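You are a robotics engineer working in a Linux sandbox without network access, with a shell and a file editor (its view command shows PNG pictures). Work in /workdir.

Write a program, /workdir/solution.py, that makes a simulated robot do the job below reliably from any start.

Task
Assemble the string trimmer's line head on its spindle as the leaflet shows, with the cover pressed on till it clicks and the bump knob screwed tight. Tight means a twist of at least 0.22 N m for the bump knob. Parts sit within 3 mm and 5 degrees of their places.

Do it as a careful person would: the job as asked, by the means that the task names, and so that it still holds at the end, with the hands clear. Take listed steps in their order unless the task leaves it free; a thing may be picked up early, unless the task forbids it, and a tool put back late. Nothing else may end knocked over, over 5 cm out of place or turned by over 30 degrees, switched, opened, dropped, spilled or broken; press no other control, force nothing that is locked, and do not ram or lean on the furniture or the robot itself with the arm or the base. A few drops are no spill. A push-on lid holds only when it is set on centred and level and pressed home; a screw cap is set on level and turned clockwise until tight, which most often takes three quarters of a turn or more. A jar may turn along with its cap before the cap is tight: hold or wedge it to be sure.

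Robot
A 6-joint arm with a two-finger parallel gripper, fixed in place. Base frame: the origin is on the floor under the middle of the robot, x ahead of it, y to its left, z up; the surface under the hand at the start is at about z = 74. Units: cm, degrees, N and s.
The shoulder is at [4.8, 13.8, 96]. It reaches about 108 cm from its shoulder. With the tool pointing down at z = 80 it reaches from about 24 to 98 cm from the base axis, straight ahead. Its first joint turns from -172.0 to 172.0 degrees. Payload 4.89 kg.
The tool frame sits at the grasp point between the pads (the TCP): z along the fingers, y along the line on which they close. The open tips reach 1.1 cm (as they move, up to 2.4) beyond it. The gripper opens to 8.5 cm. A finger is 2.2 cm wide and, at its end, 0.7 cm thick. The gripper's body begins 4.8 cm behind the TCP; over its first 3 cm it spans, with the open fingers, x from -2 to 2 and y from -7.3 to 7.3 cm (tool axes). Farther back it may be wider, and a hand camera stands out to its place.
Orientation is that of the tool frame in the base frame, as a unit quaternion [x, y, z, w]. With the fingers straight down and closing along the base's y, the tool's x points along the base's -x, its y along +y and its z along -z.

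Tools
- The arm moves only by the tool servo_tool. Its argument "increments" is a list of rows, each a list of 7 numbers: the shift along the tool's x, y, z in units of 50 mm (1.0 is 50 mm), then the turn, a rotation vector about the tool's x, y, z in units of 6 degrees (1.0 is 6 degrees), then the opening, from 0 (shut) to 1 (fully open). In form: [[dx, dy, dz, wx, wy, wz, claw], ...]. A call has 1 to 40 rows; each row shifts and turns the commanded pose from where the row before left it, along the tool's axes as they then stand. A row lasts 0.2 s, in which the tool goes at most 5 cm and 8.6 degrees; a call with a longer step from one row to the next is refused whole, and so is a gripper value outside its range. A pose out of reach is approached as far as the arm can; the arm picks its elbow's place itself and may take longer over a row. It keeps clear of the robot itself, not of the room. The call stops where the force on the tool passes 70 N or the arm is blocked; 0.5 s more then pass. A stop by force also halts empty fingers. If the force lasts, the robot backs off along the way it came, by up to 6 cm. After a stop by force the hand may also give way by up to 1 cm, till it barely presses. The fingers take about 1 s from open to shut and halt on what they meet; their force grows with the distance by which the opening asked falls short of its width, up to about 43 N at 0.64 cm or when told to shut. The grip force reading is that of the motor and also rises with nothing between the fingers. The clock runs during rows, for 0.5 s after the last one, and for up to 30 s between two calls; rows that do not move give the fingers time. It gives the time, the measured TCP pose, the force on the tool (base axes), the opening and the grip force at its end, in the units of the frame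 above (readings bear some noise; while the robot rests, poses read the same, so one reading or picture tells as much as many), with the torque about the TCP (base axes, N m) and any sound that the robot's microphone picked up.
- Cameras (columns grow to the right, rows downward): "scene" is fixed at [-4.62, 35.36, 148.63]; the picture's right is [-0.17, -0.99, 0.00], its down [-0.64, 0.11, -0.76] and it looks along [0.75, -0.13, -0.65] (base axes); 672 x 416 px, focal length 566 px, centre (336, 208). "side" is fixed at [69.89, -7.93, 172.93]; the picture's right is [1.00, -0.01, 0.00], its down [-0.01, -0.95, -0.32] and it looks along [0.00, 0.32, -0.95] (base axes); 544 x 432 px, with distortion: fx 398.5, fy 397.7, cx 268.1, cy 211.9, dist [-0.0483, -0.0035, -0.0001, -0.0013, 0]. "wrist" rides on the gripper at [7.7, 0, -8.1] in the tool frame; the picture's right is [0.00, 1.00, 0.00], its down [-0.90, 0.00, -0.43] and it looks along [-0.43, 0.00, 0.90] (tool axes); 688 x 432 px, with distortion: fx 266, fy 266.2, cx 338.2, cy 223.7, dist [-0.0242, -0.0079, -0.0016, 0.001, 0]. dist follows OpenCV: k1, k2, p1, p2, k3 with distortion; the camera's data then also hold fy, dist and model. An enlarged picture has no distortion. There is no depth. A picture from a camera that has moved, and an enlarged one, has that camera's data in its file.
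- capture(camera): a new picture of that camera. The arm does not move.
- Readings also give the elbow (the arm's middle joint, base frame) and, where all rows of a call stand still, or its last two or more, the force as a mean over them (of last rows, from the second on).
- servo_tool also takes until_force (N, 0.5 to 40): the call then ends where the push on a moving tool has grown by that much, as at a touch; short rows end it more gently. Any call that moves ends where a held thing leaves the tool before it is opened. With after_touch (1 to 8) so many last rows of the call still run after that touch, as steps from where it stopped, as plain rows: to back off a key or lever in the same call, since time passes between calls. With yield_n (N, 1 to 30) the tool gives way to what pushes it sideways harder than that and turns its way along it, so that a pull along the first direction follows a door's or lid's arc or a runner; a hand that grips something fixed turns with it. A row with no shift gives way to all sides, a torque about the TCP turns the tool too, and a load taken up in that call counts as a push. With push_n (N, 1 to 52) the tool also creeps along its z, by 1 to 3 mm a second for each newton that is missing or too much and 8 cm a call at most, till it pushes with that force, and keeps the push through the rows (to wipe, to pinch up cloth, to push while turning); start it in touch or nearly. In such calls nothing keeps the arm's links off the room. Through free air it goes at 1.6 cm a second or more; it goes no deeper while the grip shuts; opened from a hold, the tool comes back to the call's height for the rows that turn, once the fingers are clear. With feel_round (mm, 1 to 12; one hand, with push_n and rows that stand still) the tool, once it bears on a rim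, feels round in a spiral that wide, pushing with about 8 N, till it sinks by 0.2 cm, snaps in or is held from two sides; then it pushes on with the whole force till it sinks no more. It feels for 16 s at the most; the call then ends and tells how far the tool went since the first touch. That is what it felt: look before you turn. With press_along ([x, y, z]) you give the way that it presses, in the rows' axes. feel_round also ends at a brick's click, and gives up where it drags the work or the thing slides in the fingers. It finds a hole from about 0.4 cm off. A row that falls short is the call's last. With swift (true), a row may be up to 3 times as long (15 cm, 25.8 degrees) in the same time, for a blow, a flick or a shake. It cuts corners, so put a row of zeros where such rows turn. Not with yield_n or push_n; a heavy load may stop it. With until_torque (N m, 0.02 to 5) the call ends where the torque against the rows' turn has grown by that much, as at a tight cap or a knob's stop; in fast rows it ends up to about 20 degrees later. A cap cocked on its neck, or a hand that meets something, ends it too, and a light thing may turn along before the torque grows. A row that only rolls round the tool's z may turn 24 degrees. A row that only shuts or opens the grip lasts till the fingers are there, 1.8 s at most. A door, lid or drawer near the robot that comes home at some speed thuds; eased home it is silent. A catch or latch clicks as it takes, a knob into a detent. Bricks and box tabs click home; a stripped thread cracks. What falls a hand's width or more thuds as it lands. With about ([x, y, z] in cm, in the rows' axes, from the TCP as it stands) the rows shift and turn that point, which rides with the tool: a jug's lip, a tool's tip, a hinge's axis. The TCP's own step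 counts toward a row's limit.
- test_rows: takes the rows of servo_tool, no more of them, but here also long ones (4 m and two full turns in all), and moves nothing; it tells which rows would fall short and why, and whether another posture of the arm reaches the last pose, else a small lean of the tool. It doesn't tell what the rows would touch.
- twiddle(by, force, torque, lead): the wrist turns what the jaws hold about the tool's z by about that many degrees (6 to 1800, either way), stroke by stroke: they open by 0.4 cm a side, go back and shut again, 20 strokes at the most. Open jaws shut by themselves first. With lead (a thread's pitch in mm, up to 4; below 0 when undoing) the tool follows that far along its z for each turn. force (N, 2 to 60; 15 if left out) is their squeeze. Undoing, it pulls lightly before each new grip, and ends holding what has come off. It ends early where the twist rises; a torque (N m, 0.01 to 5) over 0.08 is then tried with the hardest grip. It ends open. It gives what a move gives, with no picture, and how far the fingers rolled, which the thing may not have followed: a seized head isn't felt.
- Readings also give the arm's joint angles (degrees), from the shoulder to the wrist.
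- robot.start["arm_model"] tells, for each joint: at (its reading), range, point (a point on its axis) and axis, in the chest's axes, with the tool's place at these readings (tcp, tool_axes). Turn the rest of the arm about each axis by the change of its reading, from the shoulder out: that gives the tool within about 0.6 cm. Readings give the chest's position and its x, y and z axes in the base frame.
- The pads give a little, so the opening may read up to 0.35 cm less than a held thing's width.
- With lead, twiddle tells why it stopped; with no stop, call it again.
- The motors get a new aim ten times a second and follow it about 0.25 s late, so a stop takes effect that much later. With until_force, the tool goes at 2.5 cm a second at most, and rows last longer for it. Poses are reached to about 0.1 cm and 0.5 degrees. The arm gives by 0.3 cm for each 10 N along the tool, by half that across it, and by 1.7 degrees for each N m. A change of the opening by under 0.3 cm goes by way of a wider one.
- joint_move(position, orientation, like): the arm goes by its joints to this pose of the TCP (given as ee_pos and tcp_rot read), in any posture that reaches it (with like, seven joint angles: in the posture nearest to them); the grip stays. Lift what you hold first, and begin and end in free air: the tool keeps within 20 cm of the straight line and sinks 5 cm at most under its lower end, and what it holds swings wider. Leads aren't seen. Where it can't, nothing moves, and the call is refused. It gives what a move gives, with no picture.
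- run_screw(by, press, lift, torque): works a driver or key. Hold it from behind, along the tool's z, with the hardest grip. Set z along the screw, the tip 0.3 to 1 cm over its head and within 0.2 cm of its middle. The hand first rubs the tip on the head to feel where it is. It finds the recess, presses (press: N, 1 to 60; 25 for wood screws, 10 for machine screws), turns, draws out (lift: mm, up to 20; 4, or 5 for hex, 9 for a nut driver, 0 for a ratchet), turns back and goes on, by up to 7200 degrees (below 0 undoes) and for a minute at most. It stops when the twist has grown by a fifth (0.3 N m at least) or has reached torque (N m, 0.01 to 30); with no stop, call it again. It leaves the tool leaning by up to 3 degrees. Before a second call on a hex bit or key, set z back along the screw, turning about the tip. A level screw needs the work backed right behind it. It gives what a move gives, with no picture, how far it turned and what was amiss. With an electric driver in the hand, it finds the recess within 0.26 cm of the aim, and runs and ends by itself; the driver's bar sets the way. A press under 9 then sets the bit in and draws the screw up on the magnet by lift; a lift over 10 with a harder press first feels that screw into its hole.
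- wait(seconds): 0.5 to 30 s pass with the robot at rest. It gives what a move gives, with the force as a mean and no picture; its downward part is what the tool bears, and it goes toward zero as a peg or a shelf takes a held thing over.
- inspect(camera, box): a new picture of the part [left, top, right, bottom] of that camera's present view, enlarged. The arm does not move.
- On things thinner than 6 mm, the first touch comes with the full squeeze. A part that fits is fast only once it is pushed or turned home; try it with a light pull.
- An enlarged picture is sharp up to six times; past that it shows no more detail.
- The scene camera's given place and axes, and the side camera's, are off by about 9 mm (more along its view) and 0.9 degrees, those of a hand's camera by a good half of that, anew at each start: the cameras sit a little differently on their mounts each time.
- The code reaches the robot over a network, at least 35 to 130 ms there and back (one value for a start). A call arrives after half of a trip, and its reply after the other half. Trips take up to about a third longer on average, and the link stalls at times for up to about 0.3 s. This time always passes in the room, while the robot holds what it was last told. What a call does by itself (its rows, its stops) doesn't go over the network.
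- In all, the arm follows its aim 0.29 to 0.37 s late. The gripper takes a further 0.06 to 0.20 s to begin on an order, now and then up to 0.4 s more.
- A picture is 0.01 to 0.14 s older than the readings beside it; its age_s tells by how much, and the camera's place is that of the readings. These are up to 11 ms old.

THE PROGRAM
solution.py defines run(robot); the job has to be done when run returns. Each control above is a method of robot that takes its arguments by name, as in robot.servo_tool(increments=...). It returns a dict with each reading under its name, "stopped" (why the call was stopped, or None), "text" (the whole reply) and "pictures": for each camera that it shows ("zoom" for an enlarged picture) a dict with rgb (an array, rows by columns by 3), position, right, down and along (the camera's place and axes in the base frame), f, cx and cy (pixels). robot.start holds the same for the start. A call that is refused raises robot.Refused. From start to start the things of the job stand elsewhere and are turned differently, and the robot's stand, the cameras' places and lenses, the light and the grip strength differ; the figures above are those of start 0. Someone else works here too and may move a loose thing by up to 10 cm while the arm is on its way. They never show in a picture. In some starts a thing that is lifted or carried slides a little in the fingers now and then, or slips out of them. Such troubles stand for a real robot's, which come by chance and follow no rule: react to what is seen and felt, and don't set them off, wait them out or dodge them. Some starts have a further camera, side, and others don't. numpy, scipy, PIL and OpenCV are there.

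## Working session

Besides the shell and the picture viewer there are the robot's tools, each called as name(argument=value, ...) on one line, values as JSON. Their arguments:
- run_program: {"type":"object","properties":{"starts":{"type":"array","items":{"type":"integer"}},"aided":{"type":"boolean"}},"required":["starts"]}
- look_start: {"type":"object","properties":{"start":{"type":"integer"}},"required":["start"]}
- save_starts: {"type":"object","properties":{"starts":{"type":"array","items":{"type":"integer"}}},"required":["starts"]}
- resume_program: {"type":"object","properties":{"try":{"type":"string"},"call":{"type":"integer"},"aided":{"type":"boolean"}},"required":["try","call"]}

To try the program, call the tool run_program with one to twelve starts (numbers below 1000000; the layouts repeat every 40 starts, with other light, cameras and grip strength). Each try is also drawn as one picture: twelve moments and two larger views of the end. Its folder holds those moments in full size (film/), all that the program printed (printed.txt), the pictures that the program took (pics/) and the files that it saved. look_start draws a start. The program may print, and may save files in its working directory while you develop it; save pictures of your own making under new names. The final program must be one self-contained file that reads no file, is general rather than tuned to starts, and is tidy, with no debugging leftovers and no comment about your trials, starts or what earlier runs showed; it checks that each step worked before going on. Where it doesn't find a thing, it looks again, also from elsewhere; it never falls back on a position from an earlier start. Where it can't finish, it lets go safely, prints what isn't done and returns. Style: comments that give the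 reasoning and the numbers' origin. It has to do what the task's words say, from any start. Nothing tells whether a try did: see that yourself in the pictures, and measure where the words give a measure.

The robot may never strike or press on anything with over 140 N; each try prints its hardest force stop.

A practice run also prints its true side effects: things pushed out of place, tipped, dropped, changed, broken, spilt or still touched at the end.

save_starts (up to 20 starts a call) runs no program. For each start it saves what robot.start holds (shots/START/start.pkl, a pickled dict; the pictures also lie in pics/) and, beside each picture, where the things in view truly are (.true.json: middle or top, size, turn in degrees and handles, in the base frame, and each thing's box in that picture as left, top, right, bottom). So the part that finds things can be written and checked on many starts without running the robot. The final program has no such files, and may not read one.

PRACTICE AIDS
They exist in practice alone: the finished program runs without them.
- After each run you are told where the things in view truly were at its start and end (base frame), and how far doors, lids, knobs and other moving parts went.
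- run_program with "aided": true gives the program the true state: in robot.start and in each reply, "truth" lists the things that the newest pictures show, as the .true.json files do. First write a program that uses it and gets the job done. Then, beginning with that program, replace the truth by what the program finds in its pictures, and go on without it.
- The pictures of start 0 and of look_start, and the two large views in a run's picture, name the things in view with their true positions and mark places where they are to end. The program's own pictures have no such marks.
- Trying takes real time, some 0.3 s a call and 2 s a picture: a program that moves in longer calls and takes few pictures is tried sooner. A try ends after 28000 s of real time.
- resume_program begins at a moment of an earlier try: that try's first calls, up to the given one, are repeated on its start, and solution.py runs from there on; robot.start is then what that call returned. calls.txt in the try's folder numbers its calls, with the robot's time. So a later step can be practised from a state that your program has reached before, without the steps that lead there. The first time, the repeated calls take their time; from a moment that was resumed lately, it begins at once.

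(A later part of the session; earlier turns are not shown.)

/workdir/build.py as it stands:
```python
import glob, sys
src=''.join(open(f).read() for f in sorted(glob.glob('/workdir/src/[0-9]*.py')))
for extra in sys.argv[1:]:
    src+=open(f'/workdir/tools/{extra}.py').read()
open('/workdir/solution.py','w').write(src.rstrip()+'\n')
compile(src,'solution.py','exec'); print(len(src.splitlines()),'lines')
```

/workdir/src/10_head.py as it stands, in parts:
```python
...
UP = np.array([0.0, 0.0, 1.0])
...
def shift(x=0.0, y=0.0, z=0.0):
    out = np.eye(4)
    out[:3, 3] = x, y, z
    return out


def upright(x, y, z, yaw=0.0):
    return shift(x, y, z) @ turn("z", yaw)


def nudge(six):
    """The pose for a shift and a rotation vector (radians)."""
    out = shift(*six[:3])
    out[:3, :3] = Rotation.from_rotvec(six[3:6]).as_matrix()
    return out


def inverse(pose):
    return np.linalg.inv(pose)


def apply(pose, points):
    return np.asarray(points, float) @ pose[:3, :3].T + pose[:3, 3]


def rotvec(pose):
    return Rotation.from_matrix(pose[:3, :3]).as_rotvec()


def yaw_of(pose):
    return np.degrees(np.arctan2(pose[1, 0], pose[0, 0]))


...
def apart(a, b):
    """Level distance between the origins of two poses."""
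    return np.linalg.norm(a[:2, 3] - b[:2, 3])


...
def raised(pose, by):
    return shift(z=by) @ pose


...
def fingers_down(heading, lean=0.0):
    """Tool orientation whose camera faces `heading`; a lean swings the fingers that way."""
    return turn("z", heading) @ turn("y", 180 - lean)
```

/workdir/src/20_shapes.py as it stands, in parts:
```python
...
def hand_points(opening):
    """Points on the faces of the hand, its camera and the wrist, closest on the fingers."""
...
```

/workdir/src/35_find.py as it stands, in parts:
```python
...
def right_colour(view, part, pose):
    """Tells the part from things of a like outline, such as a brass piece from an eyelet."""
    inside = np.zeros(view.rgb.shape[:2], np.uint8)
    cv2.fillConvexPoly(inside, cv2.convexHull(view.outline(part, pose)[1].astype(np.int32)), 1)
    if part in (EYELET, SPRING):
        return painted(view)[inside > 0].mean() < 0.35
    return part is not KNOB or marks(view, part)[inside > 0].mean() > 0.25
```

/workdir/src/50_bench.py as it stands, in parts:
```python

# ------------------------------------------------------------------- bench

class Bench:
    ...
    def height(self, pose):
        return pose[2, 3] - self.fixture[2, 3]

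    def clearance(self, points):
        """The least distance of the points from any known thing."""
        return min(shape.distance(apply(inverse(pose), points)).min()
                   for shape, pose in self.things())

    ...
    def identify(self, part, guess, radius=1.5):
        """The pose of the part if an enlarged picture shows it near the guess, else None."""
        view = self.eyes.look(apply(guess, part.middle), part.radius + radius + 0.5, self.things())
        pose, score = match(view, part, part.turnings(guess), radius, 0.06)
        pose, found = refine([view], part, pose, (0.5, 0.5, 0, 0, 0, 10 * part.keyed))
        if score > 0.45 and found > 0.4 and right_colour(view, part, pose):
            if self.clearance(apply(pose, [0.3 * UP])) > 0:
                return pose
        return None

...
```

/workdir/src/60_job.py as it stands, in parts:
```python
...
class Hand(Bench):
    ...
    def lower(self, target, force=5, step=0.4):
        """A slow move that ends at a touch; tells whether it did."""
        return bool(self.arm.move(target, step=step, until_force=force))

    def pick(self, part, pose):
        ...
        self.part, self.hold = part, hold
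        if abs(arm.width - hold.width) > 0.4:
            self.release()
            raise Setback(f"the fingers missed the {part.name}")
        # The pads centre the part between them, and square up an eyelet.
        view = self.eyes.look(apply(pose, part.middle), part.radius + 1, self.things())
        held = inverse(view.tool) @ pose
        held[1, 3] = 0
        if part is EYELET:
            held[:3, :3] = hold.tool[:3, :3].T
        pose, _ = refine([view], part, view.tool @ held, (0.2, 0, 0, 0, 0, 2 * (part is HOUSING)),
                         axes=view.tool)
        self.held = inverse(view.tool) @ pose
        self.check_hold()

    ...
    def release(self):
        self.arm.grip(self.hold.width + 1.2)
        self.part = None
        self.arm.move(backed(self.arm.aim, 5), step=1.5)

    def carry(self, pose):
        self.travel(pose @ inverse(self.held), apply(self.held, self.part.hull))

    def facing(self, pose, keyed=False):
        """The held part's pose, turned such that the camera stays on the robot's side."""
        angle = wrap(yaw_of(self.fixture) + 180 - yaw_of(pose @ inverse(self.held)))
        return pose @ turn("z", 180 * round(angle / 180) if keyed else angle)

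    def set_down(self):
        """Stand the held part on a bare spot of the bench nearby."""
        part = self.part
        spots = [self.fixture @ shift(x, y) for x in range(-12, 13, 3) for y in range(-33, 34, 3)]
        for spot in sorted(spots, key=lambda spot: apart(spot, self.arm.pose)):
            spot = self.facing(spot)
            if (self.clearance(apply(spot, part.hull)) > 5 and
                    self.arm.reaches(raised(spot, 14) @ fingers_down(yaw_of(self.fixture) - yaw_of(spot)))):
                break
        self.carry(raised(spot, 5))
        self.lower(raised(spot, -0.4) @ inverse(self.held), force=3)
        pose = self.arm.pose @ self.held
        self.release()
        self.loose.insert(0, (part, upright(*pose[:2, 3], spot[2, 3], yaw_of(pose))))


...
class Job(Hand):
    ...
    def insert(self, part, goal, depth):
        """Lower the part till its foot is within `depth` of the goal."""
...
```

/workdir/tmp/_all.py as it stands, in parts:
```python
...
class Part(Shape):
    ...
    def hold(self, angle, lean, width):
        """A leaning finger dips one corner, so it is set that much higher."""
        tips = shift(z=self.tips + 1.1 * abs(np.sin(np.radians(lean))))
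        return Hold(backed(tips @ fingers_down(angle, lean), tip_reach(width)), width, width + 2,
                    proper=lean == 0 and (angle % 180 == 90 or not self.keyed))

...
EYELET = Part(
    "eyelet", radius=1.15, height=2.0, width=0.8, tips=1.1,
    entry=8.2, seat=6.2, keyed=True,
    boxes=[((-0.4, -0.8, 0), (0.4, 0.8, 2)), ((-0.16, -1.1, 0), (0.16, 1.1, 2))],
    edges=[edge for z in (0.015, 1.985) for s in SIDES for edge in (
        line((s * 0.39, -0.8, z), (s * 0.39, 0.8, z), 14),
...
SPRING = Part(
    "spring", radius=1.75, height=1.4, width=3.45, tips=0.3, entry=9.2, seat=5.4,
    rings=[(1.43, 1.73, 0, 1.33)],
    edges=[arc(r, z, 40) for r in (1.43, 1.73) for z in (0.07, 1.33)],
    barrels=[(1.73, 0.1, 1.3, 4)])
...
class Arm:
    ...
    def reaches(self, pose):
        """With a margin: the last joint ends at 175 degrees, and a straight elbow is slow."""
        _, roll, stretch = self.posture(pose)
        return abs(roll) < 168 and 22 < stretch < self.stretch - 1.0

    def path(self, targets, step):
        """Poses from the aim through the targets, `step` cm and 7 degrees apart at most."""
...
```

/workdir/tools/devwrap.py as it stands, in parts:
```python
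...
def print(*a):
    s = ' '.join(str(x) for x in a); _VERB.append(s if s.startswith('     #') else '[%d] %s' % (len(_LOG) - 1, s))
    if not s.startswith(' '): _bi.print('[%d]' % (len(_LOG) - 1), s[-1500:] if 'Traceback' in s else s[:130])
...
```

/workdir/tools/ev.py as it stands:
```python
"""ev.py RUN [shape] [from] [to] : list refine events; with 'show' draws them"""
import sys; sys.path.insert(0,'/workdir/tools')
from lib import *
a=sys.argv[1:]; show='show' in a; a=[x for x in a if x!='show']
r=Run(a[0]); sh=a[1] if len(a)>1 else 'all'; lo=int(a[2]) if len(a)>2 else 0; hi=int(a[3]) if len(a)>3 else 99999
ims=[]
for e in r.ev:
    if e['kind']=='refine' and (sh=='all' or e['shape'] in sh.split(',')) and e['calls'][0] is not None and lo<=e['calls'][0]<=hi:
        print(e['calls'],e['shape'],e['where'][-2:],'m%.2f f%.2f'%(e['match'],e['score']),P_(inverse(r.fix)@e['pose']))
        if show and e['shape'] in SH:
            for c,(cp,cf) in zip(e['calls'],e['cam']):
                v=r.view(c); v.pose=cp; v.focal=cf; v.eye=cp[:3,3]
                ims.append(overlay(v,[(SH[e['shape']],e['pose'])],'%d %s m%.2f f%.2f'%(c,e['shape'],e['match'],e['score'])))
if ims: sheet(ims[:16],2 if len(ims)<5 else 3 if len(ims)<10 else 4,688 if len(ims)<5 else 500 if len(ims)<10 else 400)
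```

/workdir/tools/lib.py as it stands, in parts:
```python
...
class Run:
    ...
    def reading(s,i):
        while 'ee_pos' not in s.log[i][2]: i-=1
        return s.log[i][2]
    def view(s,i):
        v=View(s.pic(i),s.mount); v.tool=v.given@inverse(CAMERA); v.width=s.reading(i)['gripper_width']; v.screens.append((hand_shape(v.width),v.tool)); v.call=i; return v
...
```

```bash
cd /workdir && grep -v "^     #" runs/015_start0/verbose.txt | cut -c1-130; grep "twidd\|push_n" runs/015_start0/verbose.txt | cut -c1-330
```

```text
[18]  CAL True (68.55 27.47 74.02 y44.9 t0.0) []
[24]  leaflet ['(21.54 -2.55 0.00 y-0.8 t28.0)']
[24]  FIT housing
[40]    survey 16 calls housing(5,31) spring(-9,5) eyelet(6,23) eyelet(-16,19) cover(8,-14) spool(-8,-25) knob(-12,-10)
[40]    hold lean 0 swing 87 w 2.4 room 6.68 proper True
[42]    hold lean 0 swing 88 w 2.4 room 6.65 proper True
[50]    inhand 2.42 [-0.031  0.     0.065] [-0.     0.011 -0.05 ] 0.93
[52]    inhand 2.42 [-0.03   0.     0.069] [-0.     0.021 -0.017] 0.88
[54]    inhand 2.42 [-0.029  0.     0.07 ] [-0.     0.02  -0.017] 0.87
[55]    left 0.00 [ 0.009 -0.037]
[61]    placed [ 0.086  0.003 -0.095] [-0.012 -0.03   0.245] 0.97
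[61]  FIT eyelet
[61]    hold lean 0 swing -11 w 0.8 room 11.31 proper True
[63]    hold lean 0 swing -9 w 0.8 room 11.26 proper True
[69]    inhand 0.79 [-0.038  0.     0.11 ] [ 0.     1.396 -0.   ] 0.95
[71]    inhand 0.79 [-0.123 -0.     0.184] [0.    0.576 0.   ] 0.93
[77]    inhand 0.79 [-0.113  0.     0.178] [0.    0.684 0.   ] 0.95
[78]    left 0.87 [-0.084  0.04 ]
[84]    placed [ 0.009  0.    -0.142] [0.083 0.325 0.137] 0.2
[84]  FIT eyelet
[84]    hold lean 0 swing -28 w 0.8 room 11.63 proper True
[86]    hold lean 0 swing -29 w 0.8 room 11.66 proper True
[94]    inhand 0.82 [-0.089 -0.     0.165] [-0.     0.437  0.   ] 0.98
[96]    inhand 0.82 [-0.03  -0.     0.133] [-0.     2.524 -0.   ] 0.85
[103]    inhand 0.82 [-0.042 -0.     0.138] [-0.     2.333 -0.   ] 0.88
[104]    left 1.85 [0.025 0.038]
[105]    FEEL 0.85 [-0.225 -0.012]
[111]    placed [-0.003  0.026 -0.116] [-1.022  1.189  2.348] 1.0
[111]  FIT spring
[111]    hold lean 0 swing -0 w 3.5 room 1.52 proper True
[113]    hold lean 0 swing -0 w 3.5 room 1.49 proper True
[119]    inhand 3.46 [-0.15   0.     0.187] [ 0.    -1.172 -0.   ] 0.98
[121]    inhand 3.46 [-0.115  0.     0.142] [ 0.    -0.355 -0.   ] 0.93
[125]    inhand 3.46 [-0.127  0.     0.158] [-0.    -0.465  0.   ] 0.97
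[126]    left 0.00 [0.103 0.011]
[132]    placed [ 0.1   -0.044 -0.09 ] [-0.687 -2.053  0.   ] 0.76
[132]  FIT spool
[132]    hold lean 0 swing -0 w 3.8 room 9.11 proper True
[134]    hold lean 0 swing -0 w 3.8 room 9.17 proper True
[136] Setback: the spool has been moved
[136]  FIT spool
[146]    survey 10 calls cover(8,-14) spool(-15,-30) knob(-12,-10)
[146]    hold lean 0 swing -0 w 3.8 room 13.10 proper True
[148]    hold lean 0 swing -0 w 3.8 room 13.22 proper True
[154]    inhand 3.78 [-0.058 -0.     0.004] [-0.    -1.694  0.   ] 0.65
[156]    inhand 3.78 [-0.027  0.    -0.016] [-0.    -1.499  0.   ] 0.64
[158]    inhand 3.78 [-0.029 -0.     0.01 ] [-0.    -1.343  0.   ] 0.68
[159]    left 0.04 [-0.07  -0.015]
[165]    placed [-0.031  0.042 -0.141] [-0.075 -0.242  0.   ] 0.73
[165]  FIT cover
[165]    hold lean 0 swing -0 w 5.0 room 2.45 proper True
[167]    hold lean 0 swing -0 w 5.0 room 2.46 proper True
[173]    inhand 5.04 [-0.011  0.     0.074] [-0.     0.007  0.   ] 0.76
[175]    inhand 5.04 [-0.014 -0.     0.059] [-0.     0.174  0.   ] 0.81
[177]    inhand 5.04 [-0.014 -0.     0.058] [-0.     0.212 -0.   ] 0.82
[178]    left 0.02 [-0.001  0.038]
[179]    heard ['snap']
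[185]    placed [ 0.011 -0.019 -0.117] [ 0.029  0.128 -0.   ] 0.91
[185]  FIT knob
[185]    hold lean 0 swing -0 w 4.1 room 4.35 proper True
[187]    hold lean 0 swing -0 w 4.1 room 4.43 proper True
[193]    inhand 4.15 [-0.078  0.     0.152] [0.    0.348 0.   ] 0.81
[195]    inhand 4.15 [-0.067 -0.     0.13 ] [-0.     0.254 -0.   ] 0.77
[197]    inhand 4.15 [-0.083  0.     0.15 ] [-0.    -0.107  0.   ] 0.78
[198]    left 0.78 [-0.017 -0.038]
[206]    screwed 2051.0 the twist at the wrist rose to the torque asked for
[212]    placed [-0.022 -0.025 -0.109] [-1.11   0.618  0.   ] 0.75
[212] left []
[212] cpu 21.5 calls 213 time 515.1
     #105 t158 servo {'push_n': 8, 'feel_round': 3} [64.82, 31.01, 84.58] F [0.0, -1.0, 0.8] w 0.82 {'stopped': 'stopped in row 6: it sank and bears again, or is held from two sides; the commanded pose is now the measured one', 'mean force': [-1.25, 1.54, 7.21], 'the tool went since the first touch': [-0.23, -0.01, 0.02]}
     #179 t284 servo {'push_n': 20} [68.6, 27.58, 84.89] F [-4.8, -1.0, 19.1] w 5.04 {'mean force': [-4.88, -1.36, 17.18]}
     #199 t316 servo {'push_n': 8} [68.53, 27.66, 87.12] F [4.1, 2.5, 5.0] w 4.15 {}
     #200 t358 twidd {'by': 480, 'force': 30, 'torque': 0.35, 'lead': 1.25} [68.58, 27.58, 87.01] F [-0.8, 1.1, -0.4] w 6.11 {'mean force': [0.13, -0.13, -0.11], 'fingers rolled': 480.0, 'strokes': 4}
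     #201 t390 twidd {'by': 480, 'force': 30, 'torque': 0.35, 'lead': 1.25} [68.61, 27.57, 86.91] F [-0.5, -0.4, -0.2] w 6.11 {'mean force': [-0.3, -0.28, -0.1], 'fingers rolled': 480.0, 'strokes': 4}
     #202 t434 twidd {'by': 480, 'force': 30, 'torque': 0.35, 'lead': 1.25} [68.6, 27.6, 86.79] F [0.2, 0.0, -0.6] w 6.11 {'mean force': [-0.33, 0.07, -0.21], 'fingers rolled': 480.0, 'strokes': 4}
     #204 t477 twidd {'by': 480, 'force': 30, 'torque': 0.35, 'lead': 1.25} [68.57, 27.6, 86.67] F [0.4, 0.8, 0.4] w 6.11 {'mean force': [-0.01, 0.0, 0.04], 'fingers rolled': 480.0, 'strokes': 4}
     #206 t505 twidd {'by': 480, 'force': 30, 'torque': 0.35, 'lead': 1.25} [68.58, 27.58, 86.42] F [-0.3, 0.7, 0.0] w 6.19 {'stopped': 'the twist at the wrist rose to the torque asked for', 'mean force': [-0.1, -0.04, -0.04], 'fingers rolled': 131.0, 'strokes': 4}
```

```bash
cd /workdir && grep -v "^     #" runs/015_start3/verbose.txt | cut -c1-150 | sed -n 24,50p; python tools/ev.py 015_start0 spool 130 137; python tools/ev.py 015_start1 spring 125 165 show
```

```text
[121]    hold lean 0 swing -0 w 2.2 room 3.41 proper False
[123]    hold lean 0 swing 0 w 2.2 room 3.41 proper False
[132]    inhand 2.19 [-0.085 -0.     0.047] [-0.    -1.891 -0.   ] 0.98
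[136]    hold lean 0 swing 0 w 2.2 room 3.48 proper False
[138]    hold lean 0 swing -0 w 2.2 room 3.48 proper False
[146]    inhand 2.19 [-0.15  -0.     0.117] [-0.    -1.748 -0.   ] 0.91
[150] Setback: no proper hold of the eyelet was had
[150]  FIT eyelet
[150]    hold lean 0 swing -0 w 2.2 room 3.45 proper False
[152]    hold lean 0 swing -0 w 2.2 room 3.45 proper False
[159]    inhand 2.18 [-0.065  0.     0.069] [-0.    -1.919  0.   ] 0.98
[163]    hold lean 0 swing 0 w 2.2 room 3.30 proper False
[165]    hold lean 0 swing 1 w 2.2 room 3.34 proper False
[172]    inhand 2.2 [-0.075  0.     0.094] [-0.    -2.185 -0.   ] 0.96
[173] Setback: a move was cut short (stopped in row 7: the held thing left the tool; the commanded pose is now the measured one)
[173]  FIT eyelet
[186]    survey 13 calls spring(-12,16) eyelet(-12,-3) cover(3,-16) spool(3,-34) knob(-11,-12)
[186]    hold lean 0 swing 0 w 2.2 room 3.49 proper False
[188]    hold lean 0 swing 1 w 2.2 room 3.45 proper False
[196]    inhand 2.22 [-0.093  0.     0.079] [ 0.    -1.678  0.   ] 0.96
[200]    hold lean 0 swing 0 w 2.2 room 3.54 proper False
[202]    hold lean 0 swing -0 w 2.2 room 3.51 proper False
[209]    inhand 2.2 [-0.124  0.     0.123] [ 0.    -0.938  0.   ] 0.94
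[213]    hold lean 0 swing -0 w 2.2 room 3.43 proper False
[215]    hold lean 0 swing -0 w 2.2 room 3.45 proper False
[223]    inhand 2.2 [-0.129 -0.     0.095] [ 0.    -1.785 -0.   ] 0.97
[227] Setback: no proper hold of the eyelet was had
[134] spool ['pick', 'identify'] m0.81 f0.70 (-8.35 -25.32 0.00 y-0.0 t0.0)
[136] spool ['pick', 'identify'] m0.03 f0.06 (-8.08 -24.97 0.00 y-0.0 t0.0)
[129] spring ['pick', 'identify'] m0.88 f0.92 (17.34 -6.01 0.00 y0.0 t0.0)
[131] spring ['pick', 'identify'] m0.89 f0.94 (17.37 -6.01 0.00 y0.0 t0.0)
[136] spring ['survey', 'identify'] m0.13 f0.20 (11.39 50.57 0.00 y0.0 t0.0)
[137] spring ['survey', 'identify'] m0.10 f0.13 (13.28 48.48 0.00 y0.0 t0.0)
[138] spring ['survey', 'identify'] m0.17 f0.26 (13.70 44.73 0.00 y0.0 t0.0)
[139] spring ['survey', 'identify'] m0.19 f0.31 (23.79 21.44 0.00 y0.0 t0.0)
[141] spring ['survey', 'identify'] m0.18 f0.27 (-5.30 45.76 0.00 y0.0 t0.0)
[143] spring ['survey', 'identify'] m0.09 f0.25 (24.13 12.69 0.00 y0.0 t0.0)
[144] spring ['survey', 'identify'] m0.18 f0.27 (11.46 44.81 0.00 y0.0 t0.0)
[150] spring ['survey', 'identify'] m0.77 f0.40 (17.35 -6.04 0.00 y0.0 t0.0)
[151] spring ['survey', 'identify'] m0.15 f0.25 (24.55 3.76 0.00 y0.0 t0.0)
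[152] spring ['survey', 'identify'] m0.00 f0.00 (-20.49 18.75 0.00 y0.0 t0.0)
[153] spring ['survey', 'identify'] m0.11 f0.33 (3.75 -18.01 0.00 y0.0 t0.0)
[156] spring ['survey', 'identify'] m0.12 f0.29 (24.16 13.32 0.00 y0.0 t0.0)
[157] spring ['survey', 'identify'] m0.16 f0.22 (25.62 -11.64 0.00 y0.0 t0.0)
[158] spring ['survey', 'identify'] m0.14 f0.20 (24.72 0.29 0.00 y0.0 t0.0)
[162] spring ['survey', 'identify'] m0.67 f0.68 (17.37 -6.05 0.00 y0.0 t0.0)
[164] spring ['pick', 'identify'] m0.90 f0.87 (17.37 -6.00 0.00 y0.0 t0.0)
```

View /workdir/tmp/a.png

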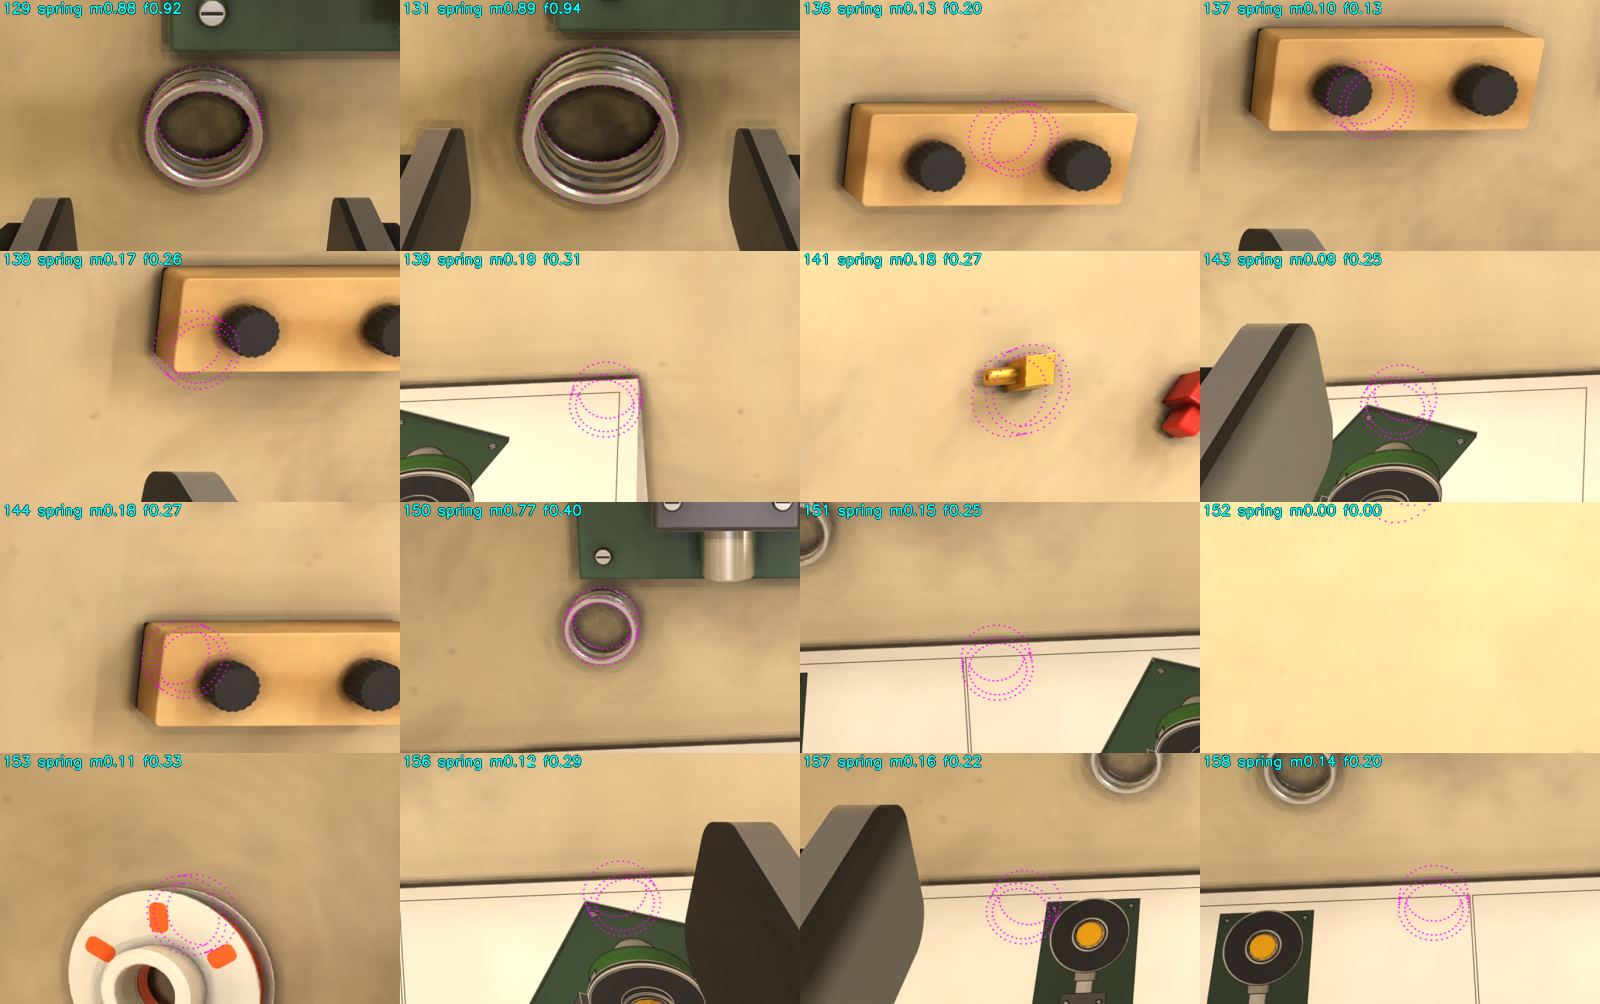

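```bash
cd /workdir && cat > tools/moves.py <<'E'
import sys; sys.path.insert(0,'/workdir/tools')
from lib import *
r=Run(sys.argv[1]); lo,hi=int(sys.argv[2]),int(sys.argv[3])
def P(p):
    pose=shift(*p['ee_pos']); pose[:3,:3]=Rotation.from_quat(p['tcp_rot']).as_matrix(); return pose
for i in range(lo,hi+1):
    n,k,rep=r.log[i]
    if n!='servo_tool': continue
    a=P(r.reading(i-1)); b=a.copy()
    for row in k['increments']: b=b@nudge(np.r_[np.array(row[:3])*5,np.radians(np.array(row[3:6])*6)])
    c=P(rep)
    print(i,len(k['increments']),'cmd',(b-a)[:3,3].round(2),'got',(c-a)[:3,3].round(2),'rot cmd',np.degrees(rotvec(b@inverse(a))).round(1),'got',np.degrees(rotvec(c@inverse(a))).round(1),'F',rep['wrist_force'],[x for x in k if x!='increments'])
E
python tools/moves.py 015_start0 71 79; python tools/moves.py 015_start0 95 106
```

```text
72 2 cmd [ 0.02  0.02 -0.76] got [ 0.11  0.04 -0.72] rot cmd [-0.1 -0.   0.2] got [ 0.  -0.   0.5] F [0.2, -0.5, -0.1] ['until_force']
73 2 cmd [-0.03  0.    0.  ] got [ 0.   -0.01  0.  ] rot cmd [-0.1 -0.  -0.1] got [-0. -0.  0.] F [0.5, 0.2, -0.5] []
74 2 cmd [-0.03  0.01  0.  ] got [0. 0. 0.] rot cmd [-0.1 -0.  -0.1] got [-0. -0.  0.] F [-0.3, -0.4, -1.0] []
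75 2 cmd [-0.03  0.01  0.  ] got [0. 0. 0.] rot cmd [-0.1 -0.  -0.1] got [-0. -0.  0.] F [0.1, -0.5, -0.1] []
76 2 cmd [-0.03  0.01  0.  ] got [-0.11  0.    0.  ] rot cmd [-0.1 -0.  -0.1] got [-0. -0.  0.] F [0.5, 0.0, 0.9] []
78 7 cmd [ 0.02  0.01 -1.4 ] got [-0.04  0.05 -1.52] rot cmd [-0.1 -0.  -0.1] got [-0.   0.  -0.5] F [0.0, -0.2, -0.7] ['until_force']
79 1 cmd [0. 0. 0.] got [-0.01  0.    0.01] rot cmd [ 0. -0.  0.] got [-0.  -0.5  0. ] F [0.7, 0.7, 0.0] []
95 17 cmd [21.82  1.21  9.38] got [21.98  1.41  9.4 ] rot cmd [-0.1 -0.1 29. ] got [-0.3 -0.3 29.1] F [-1.1, 0.9, -0.5] []
97 3 cmd [-0.08 -0.07 -0.8 ] got [-0.19 -0.05 -0.76] rot cmd [ 0.   0.1 -0. ] got [ 0.   0.5 -0.1] F [0.2, 0.0, -0.4] ['until_force']
98 2 cmd [ 0.01 -0.05 -0.02] got [-0.01  0.   -0.01] rot cmd [-0.  -0.1  0. ] got [-0.  0. -0.] F [0.4, 0.3, -0.3] []
99 2 cmd [ 0.02 -0.05 -0.02] got [ 0.07 -0.14  0.02] rot cmd [-0.  -0.1  0. ] got [-0.1 -0.7  0.6] F [0.0, 0.4, 0.2] []
100 2 cmd [-0.02  0.02 -0.03] got [-0.09  0.03 -0.12] rot cmd [ 0.   0.2 -0.3] got [ 0.1  0.6 -0.5] F [0.9, 0.4, 0.6] []
101 2 cmd [0.03 0.   0.03] got [ 0.   -0.01  0.  ] rot cmd [-0.  -0.1 -0. ] got [ 0. -0.  0.] F [-0.2, 0.6, -0.2] []
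102 2 cmd [0.03 0.01 0.03] got [ 0.08 -0.02  0.11] rot cmd [-0.  -0.1 -0. ] got [-0.1 -0.6 -0. ] F [-0.3, -0.5, -0.5] []
104 8 cmd [-0.01  0.02 -1.42] got [ 0.    0.08 -0.59] rot cmd [ 0.   0.2 -0. ] got [ 0.  -0.  -0.1] F [0.8, 0.2, -0.2] ['until_force']
105 6 cmd [0. 0. 0.] got [-0.25 -0.05 -1.  ] rot cmd [ 0. -0. -0.] got [-0.2 -0.7  0.1] F [0.0, -1.0, 0.8] ['push_n', 'feel_round']
106 1 cmd [0. 0. 0.] got [0. 0. 0.] rot cmd [ 0. -0. -0.] got [ 0. -0. -0.] F [0.5, -0.5, -0.2] []
```

```bash
cd /workdir && cat > tools/sub.py <<'E'
def sub(f,a,b,n=1):
    f='/workdir/'+f; s=open(f).read(); assert s.count(a)>=1,(f,a); assert n==0 or s.count(a)==1,('many',f,a); open(f,'w').write(s.replace(a,b))
def between(f,a,b,new):
    f='/workdir/'+f; s=open(f).read(); i=s.index(a); j=s.index(b,i+1) if b else len(s); open(f,'w').write(s[:i]+new+s[j:])
E
python - <<'E'
import sys; sys.path.insert(0,'/workdir/tools')
from sub import *
sub('src/50_bench.py','''        if score > 0.45 and found > 0.4 and right_colour(view, part, pose):
            if self.clearance(apply(pose, [0.3 * UP])) > 0:
                return pose
''','''        if score > 0.45 and found > 0.3 and self.clearance(apply(pose, [0.3 * UP])) > 0:
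            # Close by, the outline is telling enough, and the hand's shadow spoils colours.
            if self.height(view.pose) < 30 or right_colour(view, part, pose):
                return pose
''')
sub('src/35_find.py','''    if part in (EYELET, SPRING):
        return painted''','''    if part is EYELET:
        return painted''')
between('src/60_job.py','    def set_down','# ------','''    def free_spots(self):
        """Poses on the bench, nearest first, that leave room to take the held part properly."""
        spots = [self.facing(self.fixture @ upright(x, y, 0, 90), self.part.keyed)
                 for x in range(-10, 12, 3) for y in range(-33, 34, 3)]
        for spot in sorted(spots, key=lambda spot: apart(spot, self.arm.pose)):
            tool = spot @ inverse(self.held)
            again = shift(*spot[:3, 3] + 14 * UP) @ fingers_down(yaw_of(self.fixture))
            if (self.arm.reaches(tool) and self.arm.reaches(again)
                    and self.clearance(apply(spot, self.part.hull)) > 5.5
                    and self.clearance(apply(tool, hand_points(self.hold.opening))) > 2):
                yield spot

    def set_down(self):
        """Stand the held part on the bench; it is let go only where the bench is felt."""
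        part = self.part
        for spot in self.free_spots():
            self.carry(raised(spot, 5))
            touched = self.lower(raised(spot, -0.4) @ inverse(self.held), force=3)
            pose = self.arm.pose @ self.held
            if touched and self.height(pose) < 0.5:
                self.release()
                return self.loose.insert(0, (part, upright(*pose[:2, 3], spot[2, 3], yaw_of(pose))))


''')
E
python build.py devwrap
```

```text
1269 lines
```

run_program(starts=[1,2,3,4,5,6,7,8], aided=true)

```text
start 1: the program ran to its end; ended at 546 s after 257 calls; force stops 0; side effects: none; picture: runs/016_start1/film.png
truly, at the start (base frame, cm): line head housing middle [54.8, 46.6, 76.1], turned 44.0 degrees; line eyelet middle [51.9, 26.8, 75.0], turned 121.0 degrees; line eyelet middle [36.1, 43.3, 75.0], turned 43.0 degrees; feed spring middle [85.1, 35.6, 74.7], turned -28.0 degrees; wound line spool middle [86.8, 18.9, 76.0], turned 41.0 degrees; spool cover middle [105.6, 11.2, 75.0], turned 33.0 degrees; bump knob middle [75.3, 4.9, 75.1], turned 69.0 degrees
truly, at the end (base frame, cm): line head housing middle [68.6, 27.6, 81.1], turned 135.0 degrees; line eyelet middle [65.1, 31.1, 81.2], turned 135.0 degrees; line eyelet middle [72.2, 24.1, 81.2], turned -44.0 degrees; feed spring middle [68.6, 27.7, 80.1], turned -29.0 degrees; wound line spool middle [68.7, 27.6, 81.8], turned 41.0 degrees; spool cover middle [68.6, 27.6, 82.6], turned 48.0 degrees; bump knob middle [68.6, 27.6, 84.9], turned 51.0 degrees; leaflet middle [90.4, 53.0, 87.3], turned -42.0 degrees
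[56] Setback: the housing is no longer where it was
[257] left []
[257] cpu 31.4 calls 258 time 546.2

start 2: the program ran to its end; ended at 536 s after 217 calls; force stops 0; side effects: none; picture: runs/016_start2/film.png
truly, at the start (base frame, cm): line head housing middle [62.8, 40.8, 76.1], turned -135.0 degrees; line eyelet middle [48.3, 30.1, 75.0], turned -146.0 degrees; line eyelet middle [34.5, 43.0, 75.0], turned -31.0 degrees; feed spring middle [47.5, 36.2, 74.7], turned -150.0 degrees; wound line spool middle [51.9, 21.5, 76.0], turned -31.0 degrees; spool cover middle [99.2, 25.4, 75.0], turned -27.0 degrees; bump knob middle [72.0, 3.7, 75.1], turned 76.0 degrees; throttle cable guide middle [28.7, 51.9, 74.9], turned -40.0 degrees; stop switch middle [24.1, 58.5, 74.9], turned -75.0 degrees; vibration damper middle [33.9, 58.7, 74.9], turned -45.0 degrees; vibration damper middle [29.0, 63.6, 74.9], turned -45.0 degrees; handle thumb screw middle [41.2, 64.9, 76.3], turned -45.0 degrees; handle thumb screw middle [36.6, 69.4, 76.3], turned -45.0 degrees; screw block middle [38.9, 67.2, 75.3], turned -45.0 degrees; lower handle shell middle [15.4, 79.2, 76.3], turned -45.0 degrees
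truly, at the end (base frame, cm): line head housing middle [65.1, 24.1, 81.1], turned -46.0 degrees; line eyelet middle [68.6, 20.5, 81.2], turned 135.0 degrees; line eyelet middle [61.6, 27.7, 81.2], turned -47.0 degrees; feed spring middle [65.1, 24.1, 80.1], turned -150.0 degrees; wound line spool middle [65.1, 24.1, 81.8], turned -31.0 degrees; spool cover middle [65.1, 24.1, 82.6], turned -27.0 degrees; bump knob middle [65.1, 24.0, 84.9], turned 57.0 degrees; leaflet middle [81.2, 53.6, 87.3], turned -51.0 degrees
[217] left []
[217] cpu 18.7 calls 218 time 536.2

start 3: the program ran to its end; ended at 607 s after 294 calls; force stops 0; side effects: none; picture: runs/016_start3/film.png
truly, at the start (base frame, cm): line head housing middle [21.3, 63.6, 76.1], turned 0.0 degrees; line eyelet middle [39.2, 54.8, 75.0], turned -96.0 degrees; line eyelet middle [1.0, 53.7, 75.0], turned -149.0 degrees; feed spring middle [17.9, 50.6, 74.7], turned -111.0 degrees; wound line spool middle [68.2, 65.6, 76.0], turned 163.0 degrees; spool cover middle [50.5, 66.0, 75.0], turned -125.0 degrees; bump knob middle [46.0, 51.8, 75.1], turned -100.0 degrees
truly, at the end (base frame, cm): line head housing middle [34.0, 63.0, 81.1], turned 0.0 degrees; line eyelet middle [39.0, 63.0, 81.2], turned 0.0 degrees; line eyelet middle [29.0, 62.9, 81.2], turned -180.0 degrees; feed spring middle [34.0, 63.1, 80.1], turned -106.0 degrees; wound line spool middle [34.0, 62.9, 81.8], turned 163.0 degrees; spool cover middle [34.0, 63.0, 82.6], turned -125.0 degrees; bump knob middle [34.0, 63.0, 84.9], turned -132.0 degrees; leaflet middle [38.3, 90.8, 87.3], turned 1.0 degrees
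[62] Setback: a move was cut short (stopped in row 9: the held thing left the tool; the commanded pose is now the measured one)
[294] left []
[294] cpu 32.8 calls 295 time 606.7

start 4: the program ran to its end; ended at 551 s after 219 calls; force stops 0; side effects: none; picture: runs/016_start4/film.png
truly, at the start (base frame, cm): line head housing middle [4.6, 69.7, 76.1], turned -167.0 degrees; line eyelet middle [25.4, 80.8, 75.0], turned 54.0 degrees; line eyelet middle [1.0, 52.1, 75.0], turned 13.0 degrees; feed spring middle [21.0, 75.7, 74.7], turned -109.0 degrees; wound line spool middle [73.8, 61.8, 76.0], turned 129.0 degrees; spool cover middle [63.4, 78.3, 75.0], turned 45.0 degrees; bump knob middle [32.3, 59.2, 75.1], turned 139.0 degrees
truly, at the end (base frame, cm): line head housing middle [39.0, 68.1, 81.1], turned 179.0 degrees; line eyelet middle [44.0, 68.0, 81.2], turned 0.0 degrees; line eyelet middle [34.0, 68.1, 81.2], turned -1.0 degrees; feed spring middle [39.0, 68.1, 80.1], turned -108.0 degrees; wound line spool middle [39.1, 68.1, 81.8], turned 128.0 degrees; spool cover middle [39.0, 68.1, 82.6], turned 44.0 degrees; bump knob middle [39.0, 68.0, 84.9], turned 132.0 degrees; leaflet middle [38.4, 103.9, 87.3], turned -6.0 degrees
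truly, parts that move: left bar clamp release button slides from 0 (shut) to 5 (open) mm: -0 at the start, -0 to -0 on the way, -0 at the end; left bar clamp sliding jaw slides from 200 (shut) to -100 (open) mm: -0 at the start, -0 to -0 on the way, -0 at the end
[219] left []
[219] cpu 20.6 calls 220 time 550.9

start 5: the program ran to its end; ended at 580 s after 241 calls; force stops 0; side effects: none; picture: runs/016_start5/film.png
truly, at the start (base frame, cm): line head housing middle [38.4, 52.0, 76.1], turned 65.0 degrees; line eyelet middle [52.0, 38.6, 75.0], turned -157.0 degrees; line eyelet middle [50.1, 43.0, 75.0], turned -176.0 degrees; feed spring middle [54.0, 55.6, 74.7], turned 144.0 degrees; wound line spool middle [79.6, -4.0, 76.0], turned -78.0 degrees; spool cover middle [92.8, 16.4, 75.0], turned 34.0 degrees; bump knob middle [76.7, 26.5, 75.1], turned 142.0 degrees
truly, at the end (base frame, cm): line head housing middle [58.0, 31.2, 81.1], turned 134.0 degrees; line eyelet middle [61.5, 27.5, 81.2], turned -45.0 degrees; line eyelet middle [54.6, 34.7, 81.2], turned 134.0 degrees; feed spring middle [58.1, 31.2, 80.1], turned 145.0 degrees; wound line spool middle [58.0, 31.2, 81.8], turned -79.0 degrees; spool cover middle [58.0, 31.2, 82.6], turned 33.0 degrees; bump knob middle [58.0, 31.1, 84.9], turned 114.0 degrees; leaflet middle [79.5, 51.3, 87.3], turned -48.0 degrees
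truly, parts that move: left bar clamp release button slides from 0 (shut) to 5 (open) mm: -0 at the start, -0 to -0 on the way, -0 at the end; left bar clamp sliding jaw slides from 200 (shut) to -100 (open) mm: -0 at the start, -0 to -0 on the way, -0 at the end
[51] Setback: the housing has been moved
[241] left []
[241] cpu 28.9 calls 242 time 579.6

start 6: the program ran to its end; ended at 541 s after 210 calls; force stops 0; side effects: none; picture: runs/016_start6/film.png
truly, at the start (base frame, cm): line head housing middle [-1.0, 72.1, 76.1], turned 1.0 degrees; line eyelet middle [20.1, 48.9, 75.0], turned -152.0 degrees; line eyelet middle [8.4, 59.7, 75.0], turned -159.0 degrees; feed spring middle [18.4, 70.7, 74.7], turned -135.0 degrees; wound line spool middle [61.3, 55.1, 76.0], turned 38.0 degrees; spool cover middle [43.9, 52.4, 75.0], turned -112.0 degrees; bump knob middle [48.3, 72.3, 75.1], turned -20.0 degrees
truly, at the end (base frame, cm): line head housing middle [29.0, 58.1, 81.1], turned 1.0 degrees; line eyelet middle [34.0, 58.1, 81.2], turned 1.0 degrees; line eyelet middle [24.0, 58.0, 81.2], turned 180.0 degrees; feed spring middle [29.1, 58.2, 80.1], turned 150.0 degrees; wound line spool middle [29.0, 58.1, 81.8], turned 38.0 degrees; spool cover middle [29.0, 58.1, 82.6], turned -111.0 degrees; bump knob middle [29.0, 58.0, 84.9], turned -63.0 degrees; leaflet middle [27.5, 92.0, 87.3], turned 1.0 degrees
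[210] left []
[210] cpu 20.0 calls 211 time 541.2

start 7: the program ran to its end; ended at 526 s after 214 calls; force stops 0; side effects: none; picture: runs/016_start7/film.png
truly, at the start (base frame, cm): line head housing middle [59.0, 27.8, 76.1], turned -87.0 degrees; line eyelet middle [50.5, 39.6, 75.0], turned -109.0 degrees; line eyelet middle [46.5, 51.7, 75.0], turned 50.0 degrees; feed spring middle [76.5, 41.7, 74.7], turned -141.0 degrees; wound line spool middle [87.7, -2.5, 76.0], turned -44.0 degrees; spool cover middle [86.5, 15.0, 75.0], turned -143.0 degrees; bump knob middle [76.2, 8.0, 75.1], turned -9.0 degrees
truly, at the end (base frame, cm): line head housing middle [75.7, 27.6, 81.1], turned -44.0 degrees; line eyelet middle [79.3, 24.1, 81.2], turned -44.0 degrees; line eyelet middle [72.1, 31.1, 81.2], turned 136.0 degrees; feed spring middle [75.8, 27.6, 80.1], turned 128.0 degrees; wound line spool middle [75.7, 27.6, 81.8], turned -45.0 degrees; spool cover middle [75.7, 27.6, 82.6], turned -144.0 degrees; bump knob middle [75.7, 27.6, 84.9], turned -32.0 degrees; leaflet middle [101.3, 42.5, 87.3], turned -59.0 degrees
[214] left []
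[214] cpu 18.9 calls 215 time 526.0

start 8: the program ran to its end; ended at 484 s after 193 calls; force stops 0; side effects: none; picture: runs/016_start8/film.png
truly, at the start (base frame, cm): line head housing middle [59.3, 43.3, 76.1], turned 67.0 degrees; line eyelet middle [46.7, 50.6, 75.0], turned -96.0 degrees; line eyelet middle [43.4, 47.0, 75.0], turned -162.0 degrees; feed spring middle [77.0, 20.7, 74.7], turned -150.0 degrees; wound line spool middle [83.0, 12.9, 76.0], turned -124.0 degrees; spool cover middle [60.4, 19.7, 75.0], turned 136.0 degrees; bump knob middle [88.0, 29.8, 75.1], turned -63.0 degrees
truly, at the end (base frame, cm): line head housing middle [68.6, 27.6, 81.1], turned 135.0 degrees; line eyelet middle [72.1, 24.1, 81.2], turned -45.0 degrees; line eyelet middle [65.0, 31.2, 81.2], turned 135.0 degrees; feed spring middle [68.7, 27.7, 80.1], turned 135.0 degrees; wound line spool middle [68.6, 27.7, 81.8], turned -123.0 degrees; spool cover middle [68.6, 27.6, 82.6], turned 136.0 degrees; bump knob middle [68.6, 27.6, 84.9], turned -73.0 degrees; leaflet middle [96.2, 49.5, 87.3], turned -39.0 degrees
[193] left []
[193] cpu 18.7 calls 194 time 483.6
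```

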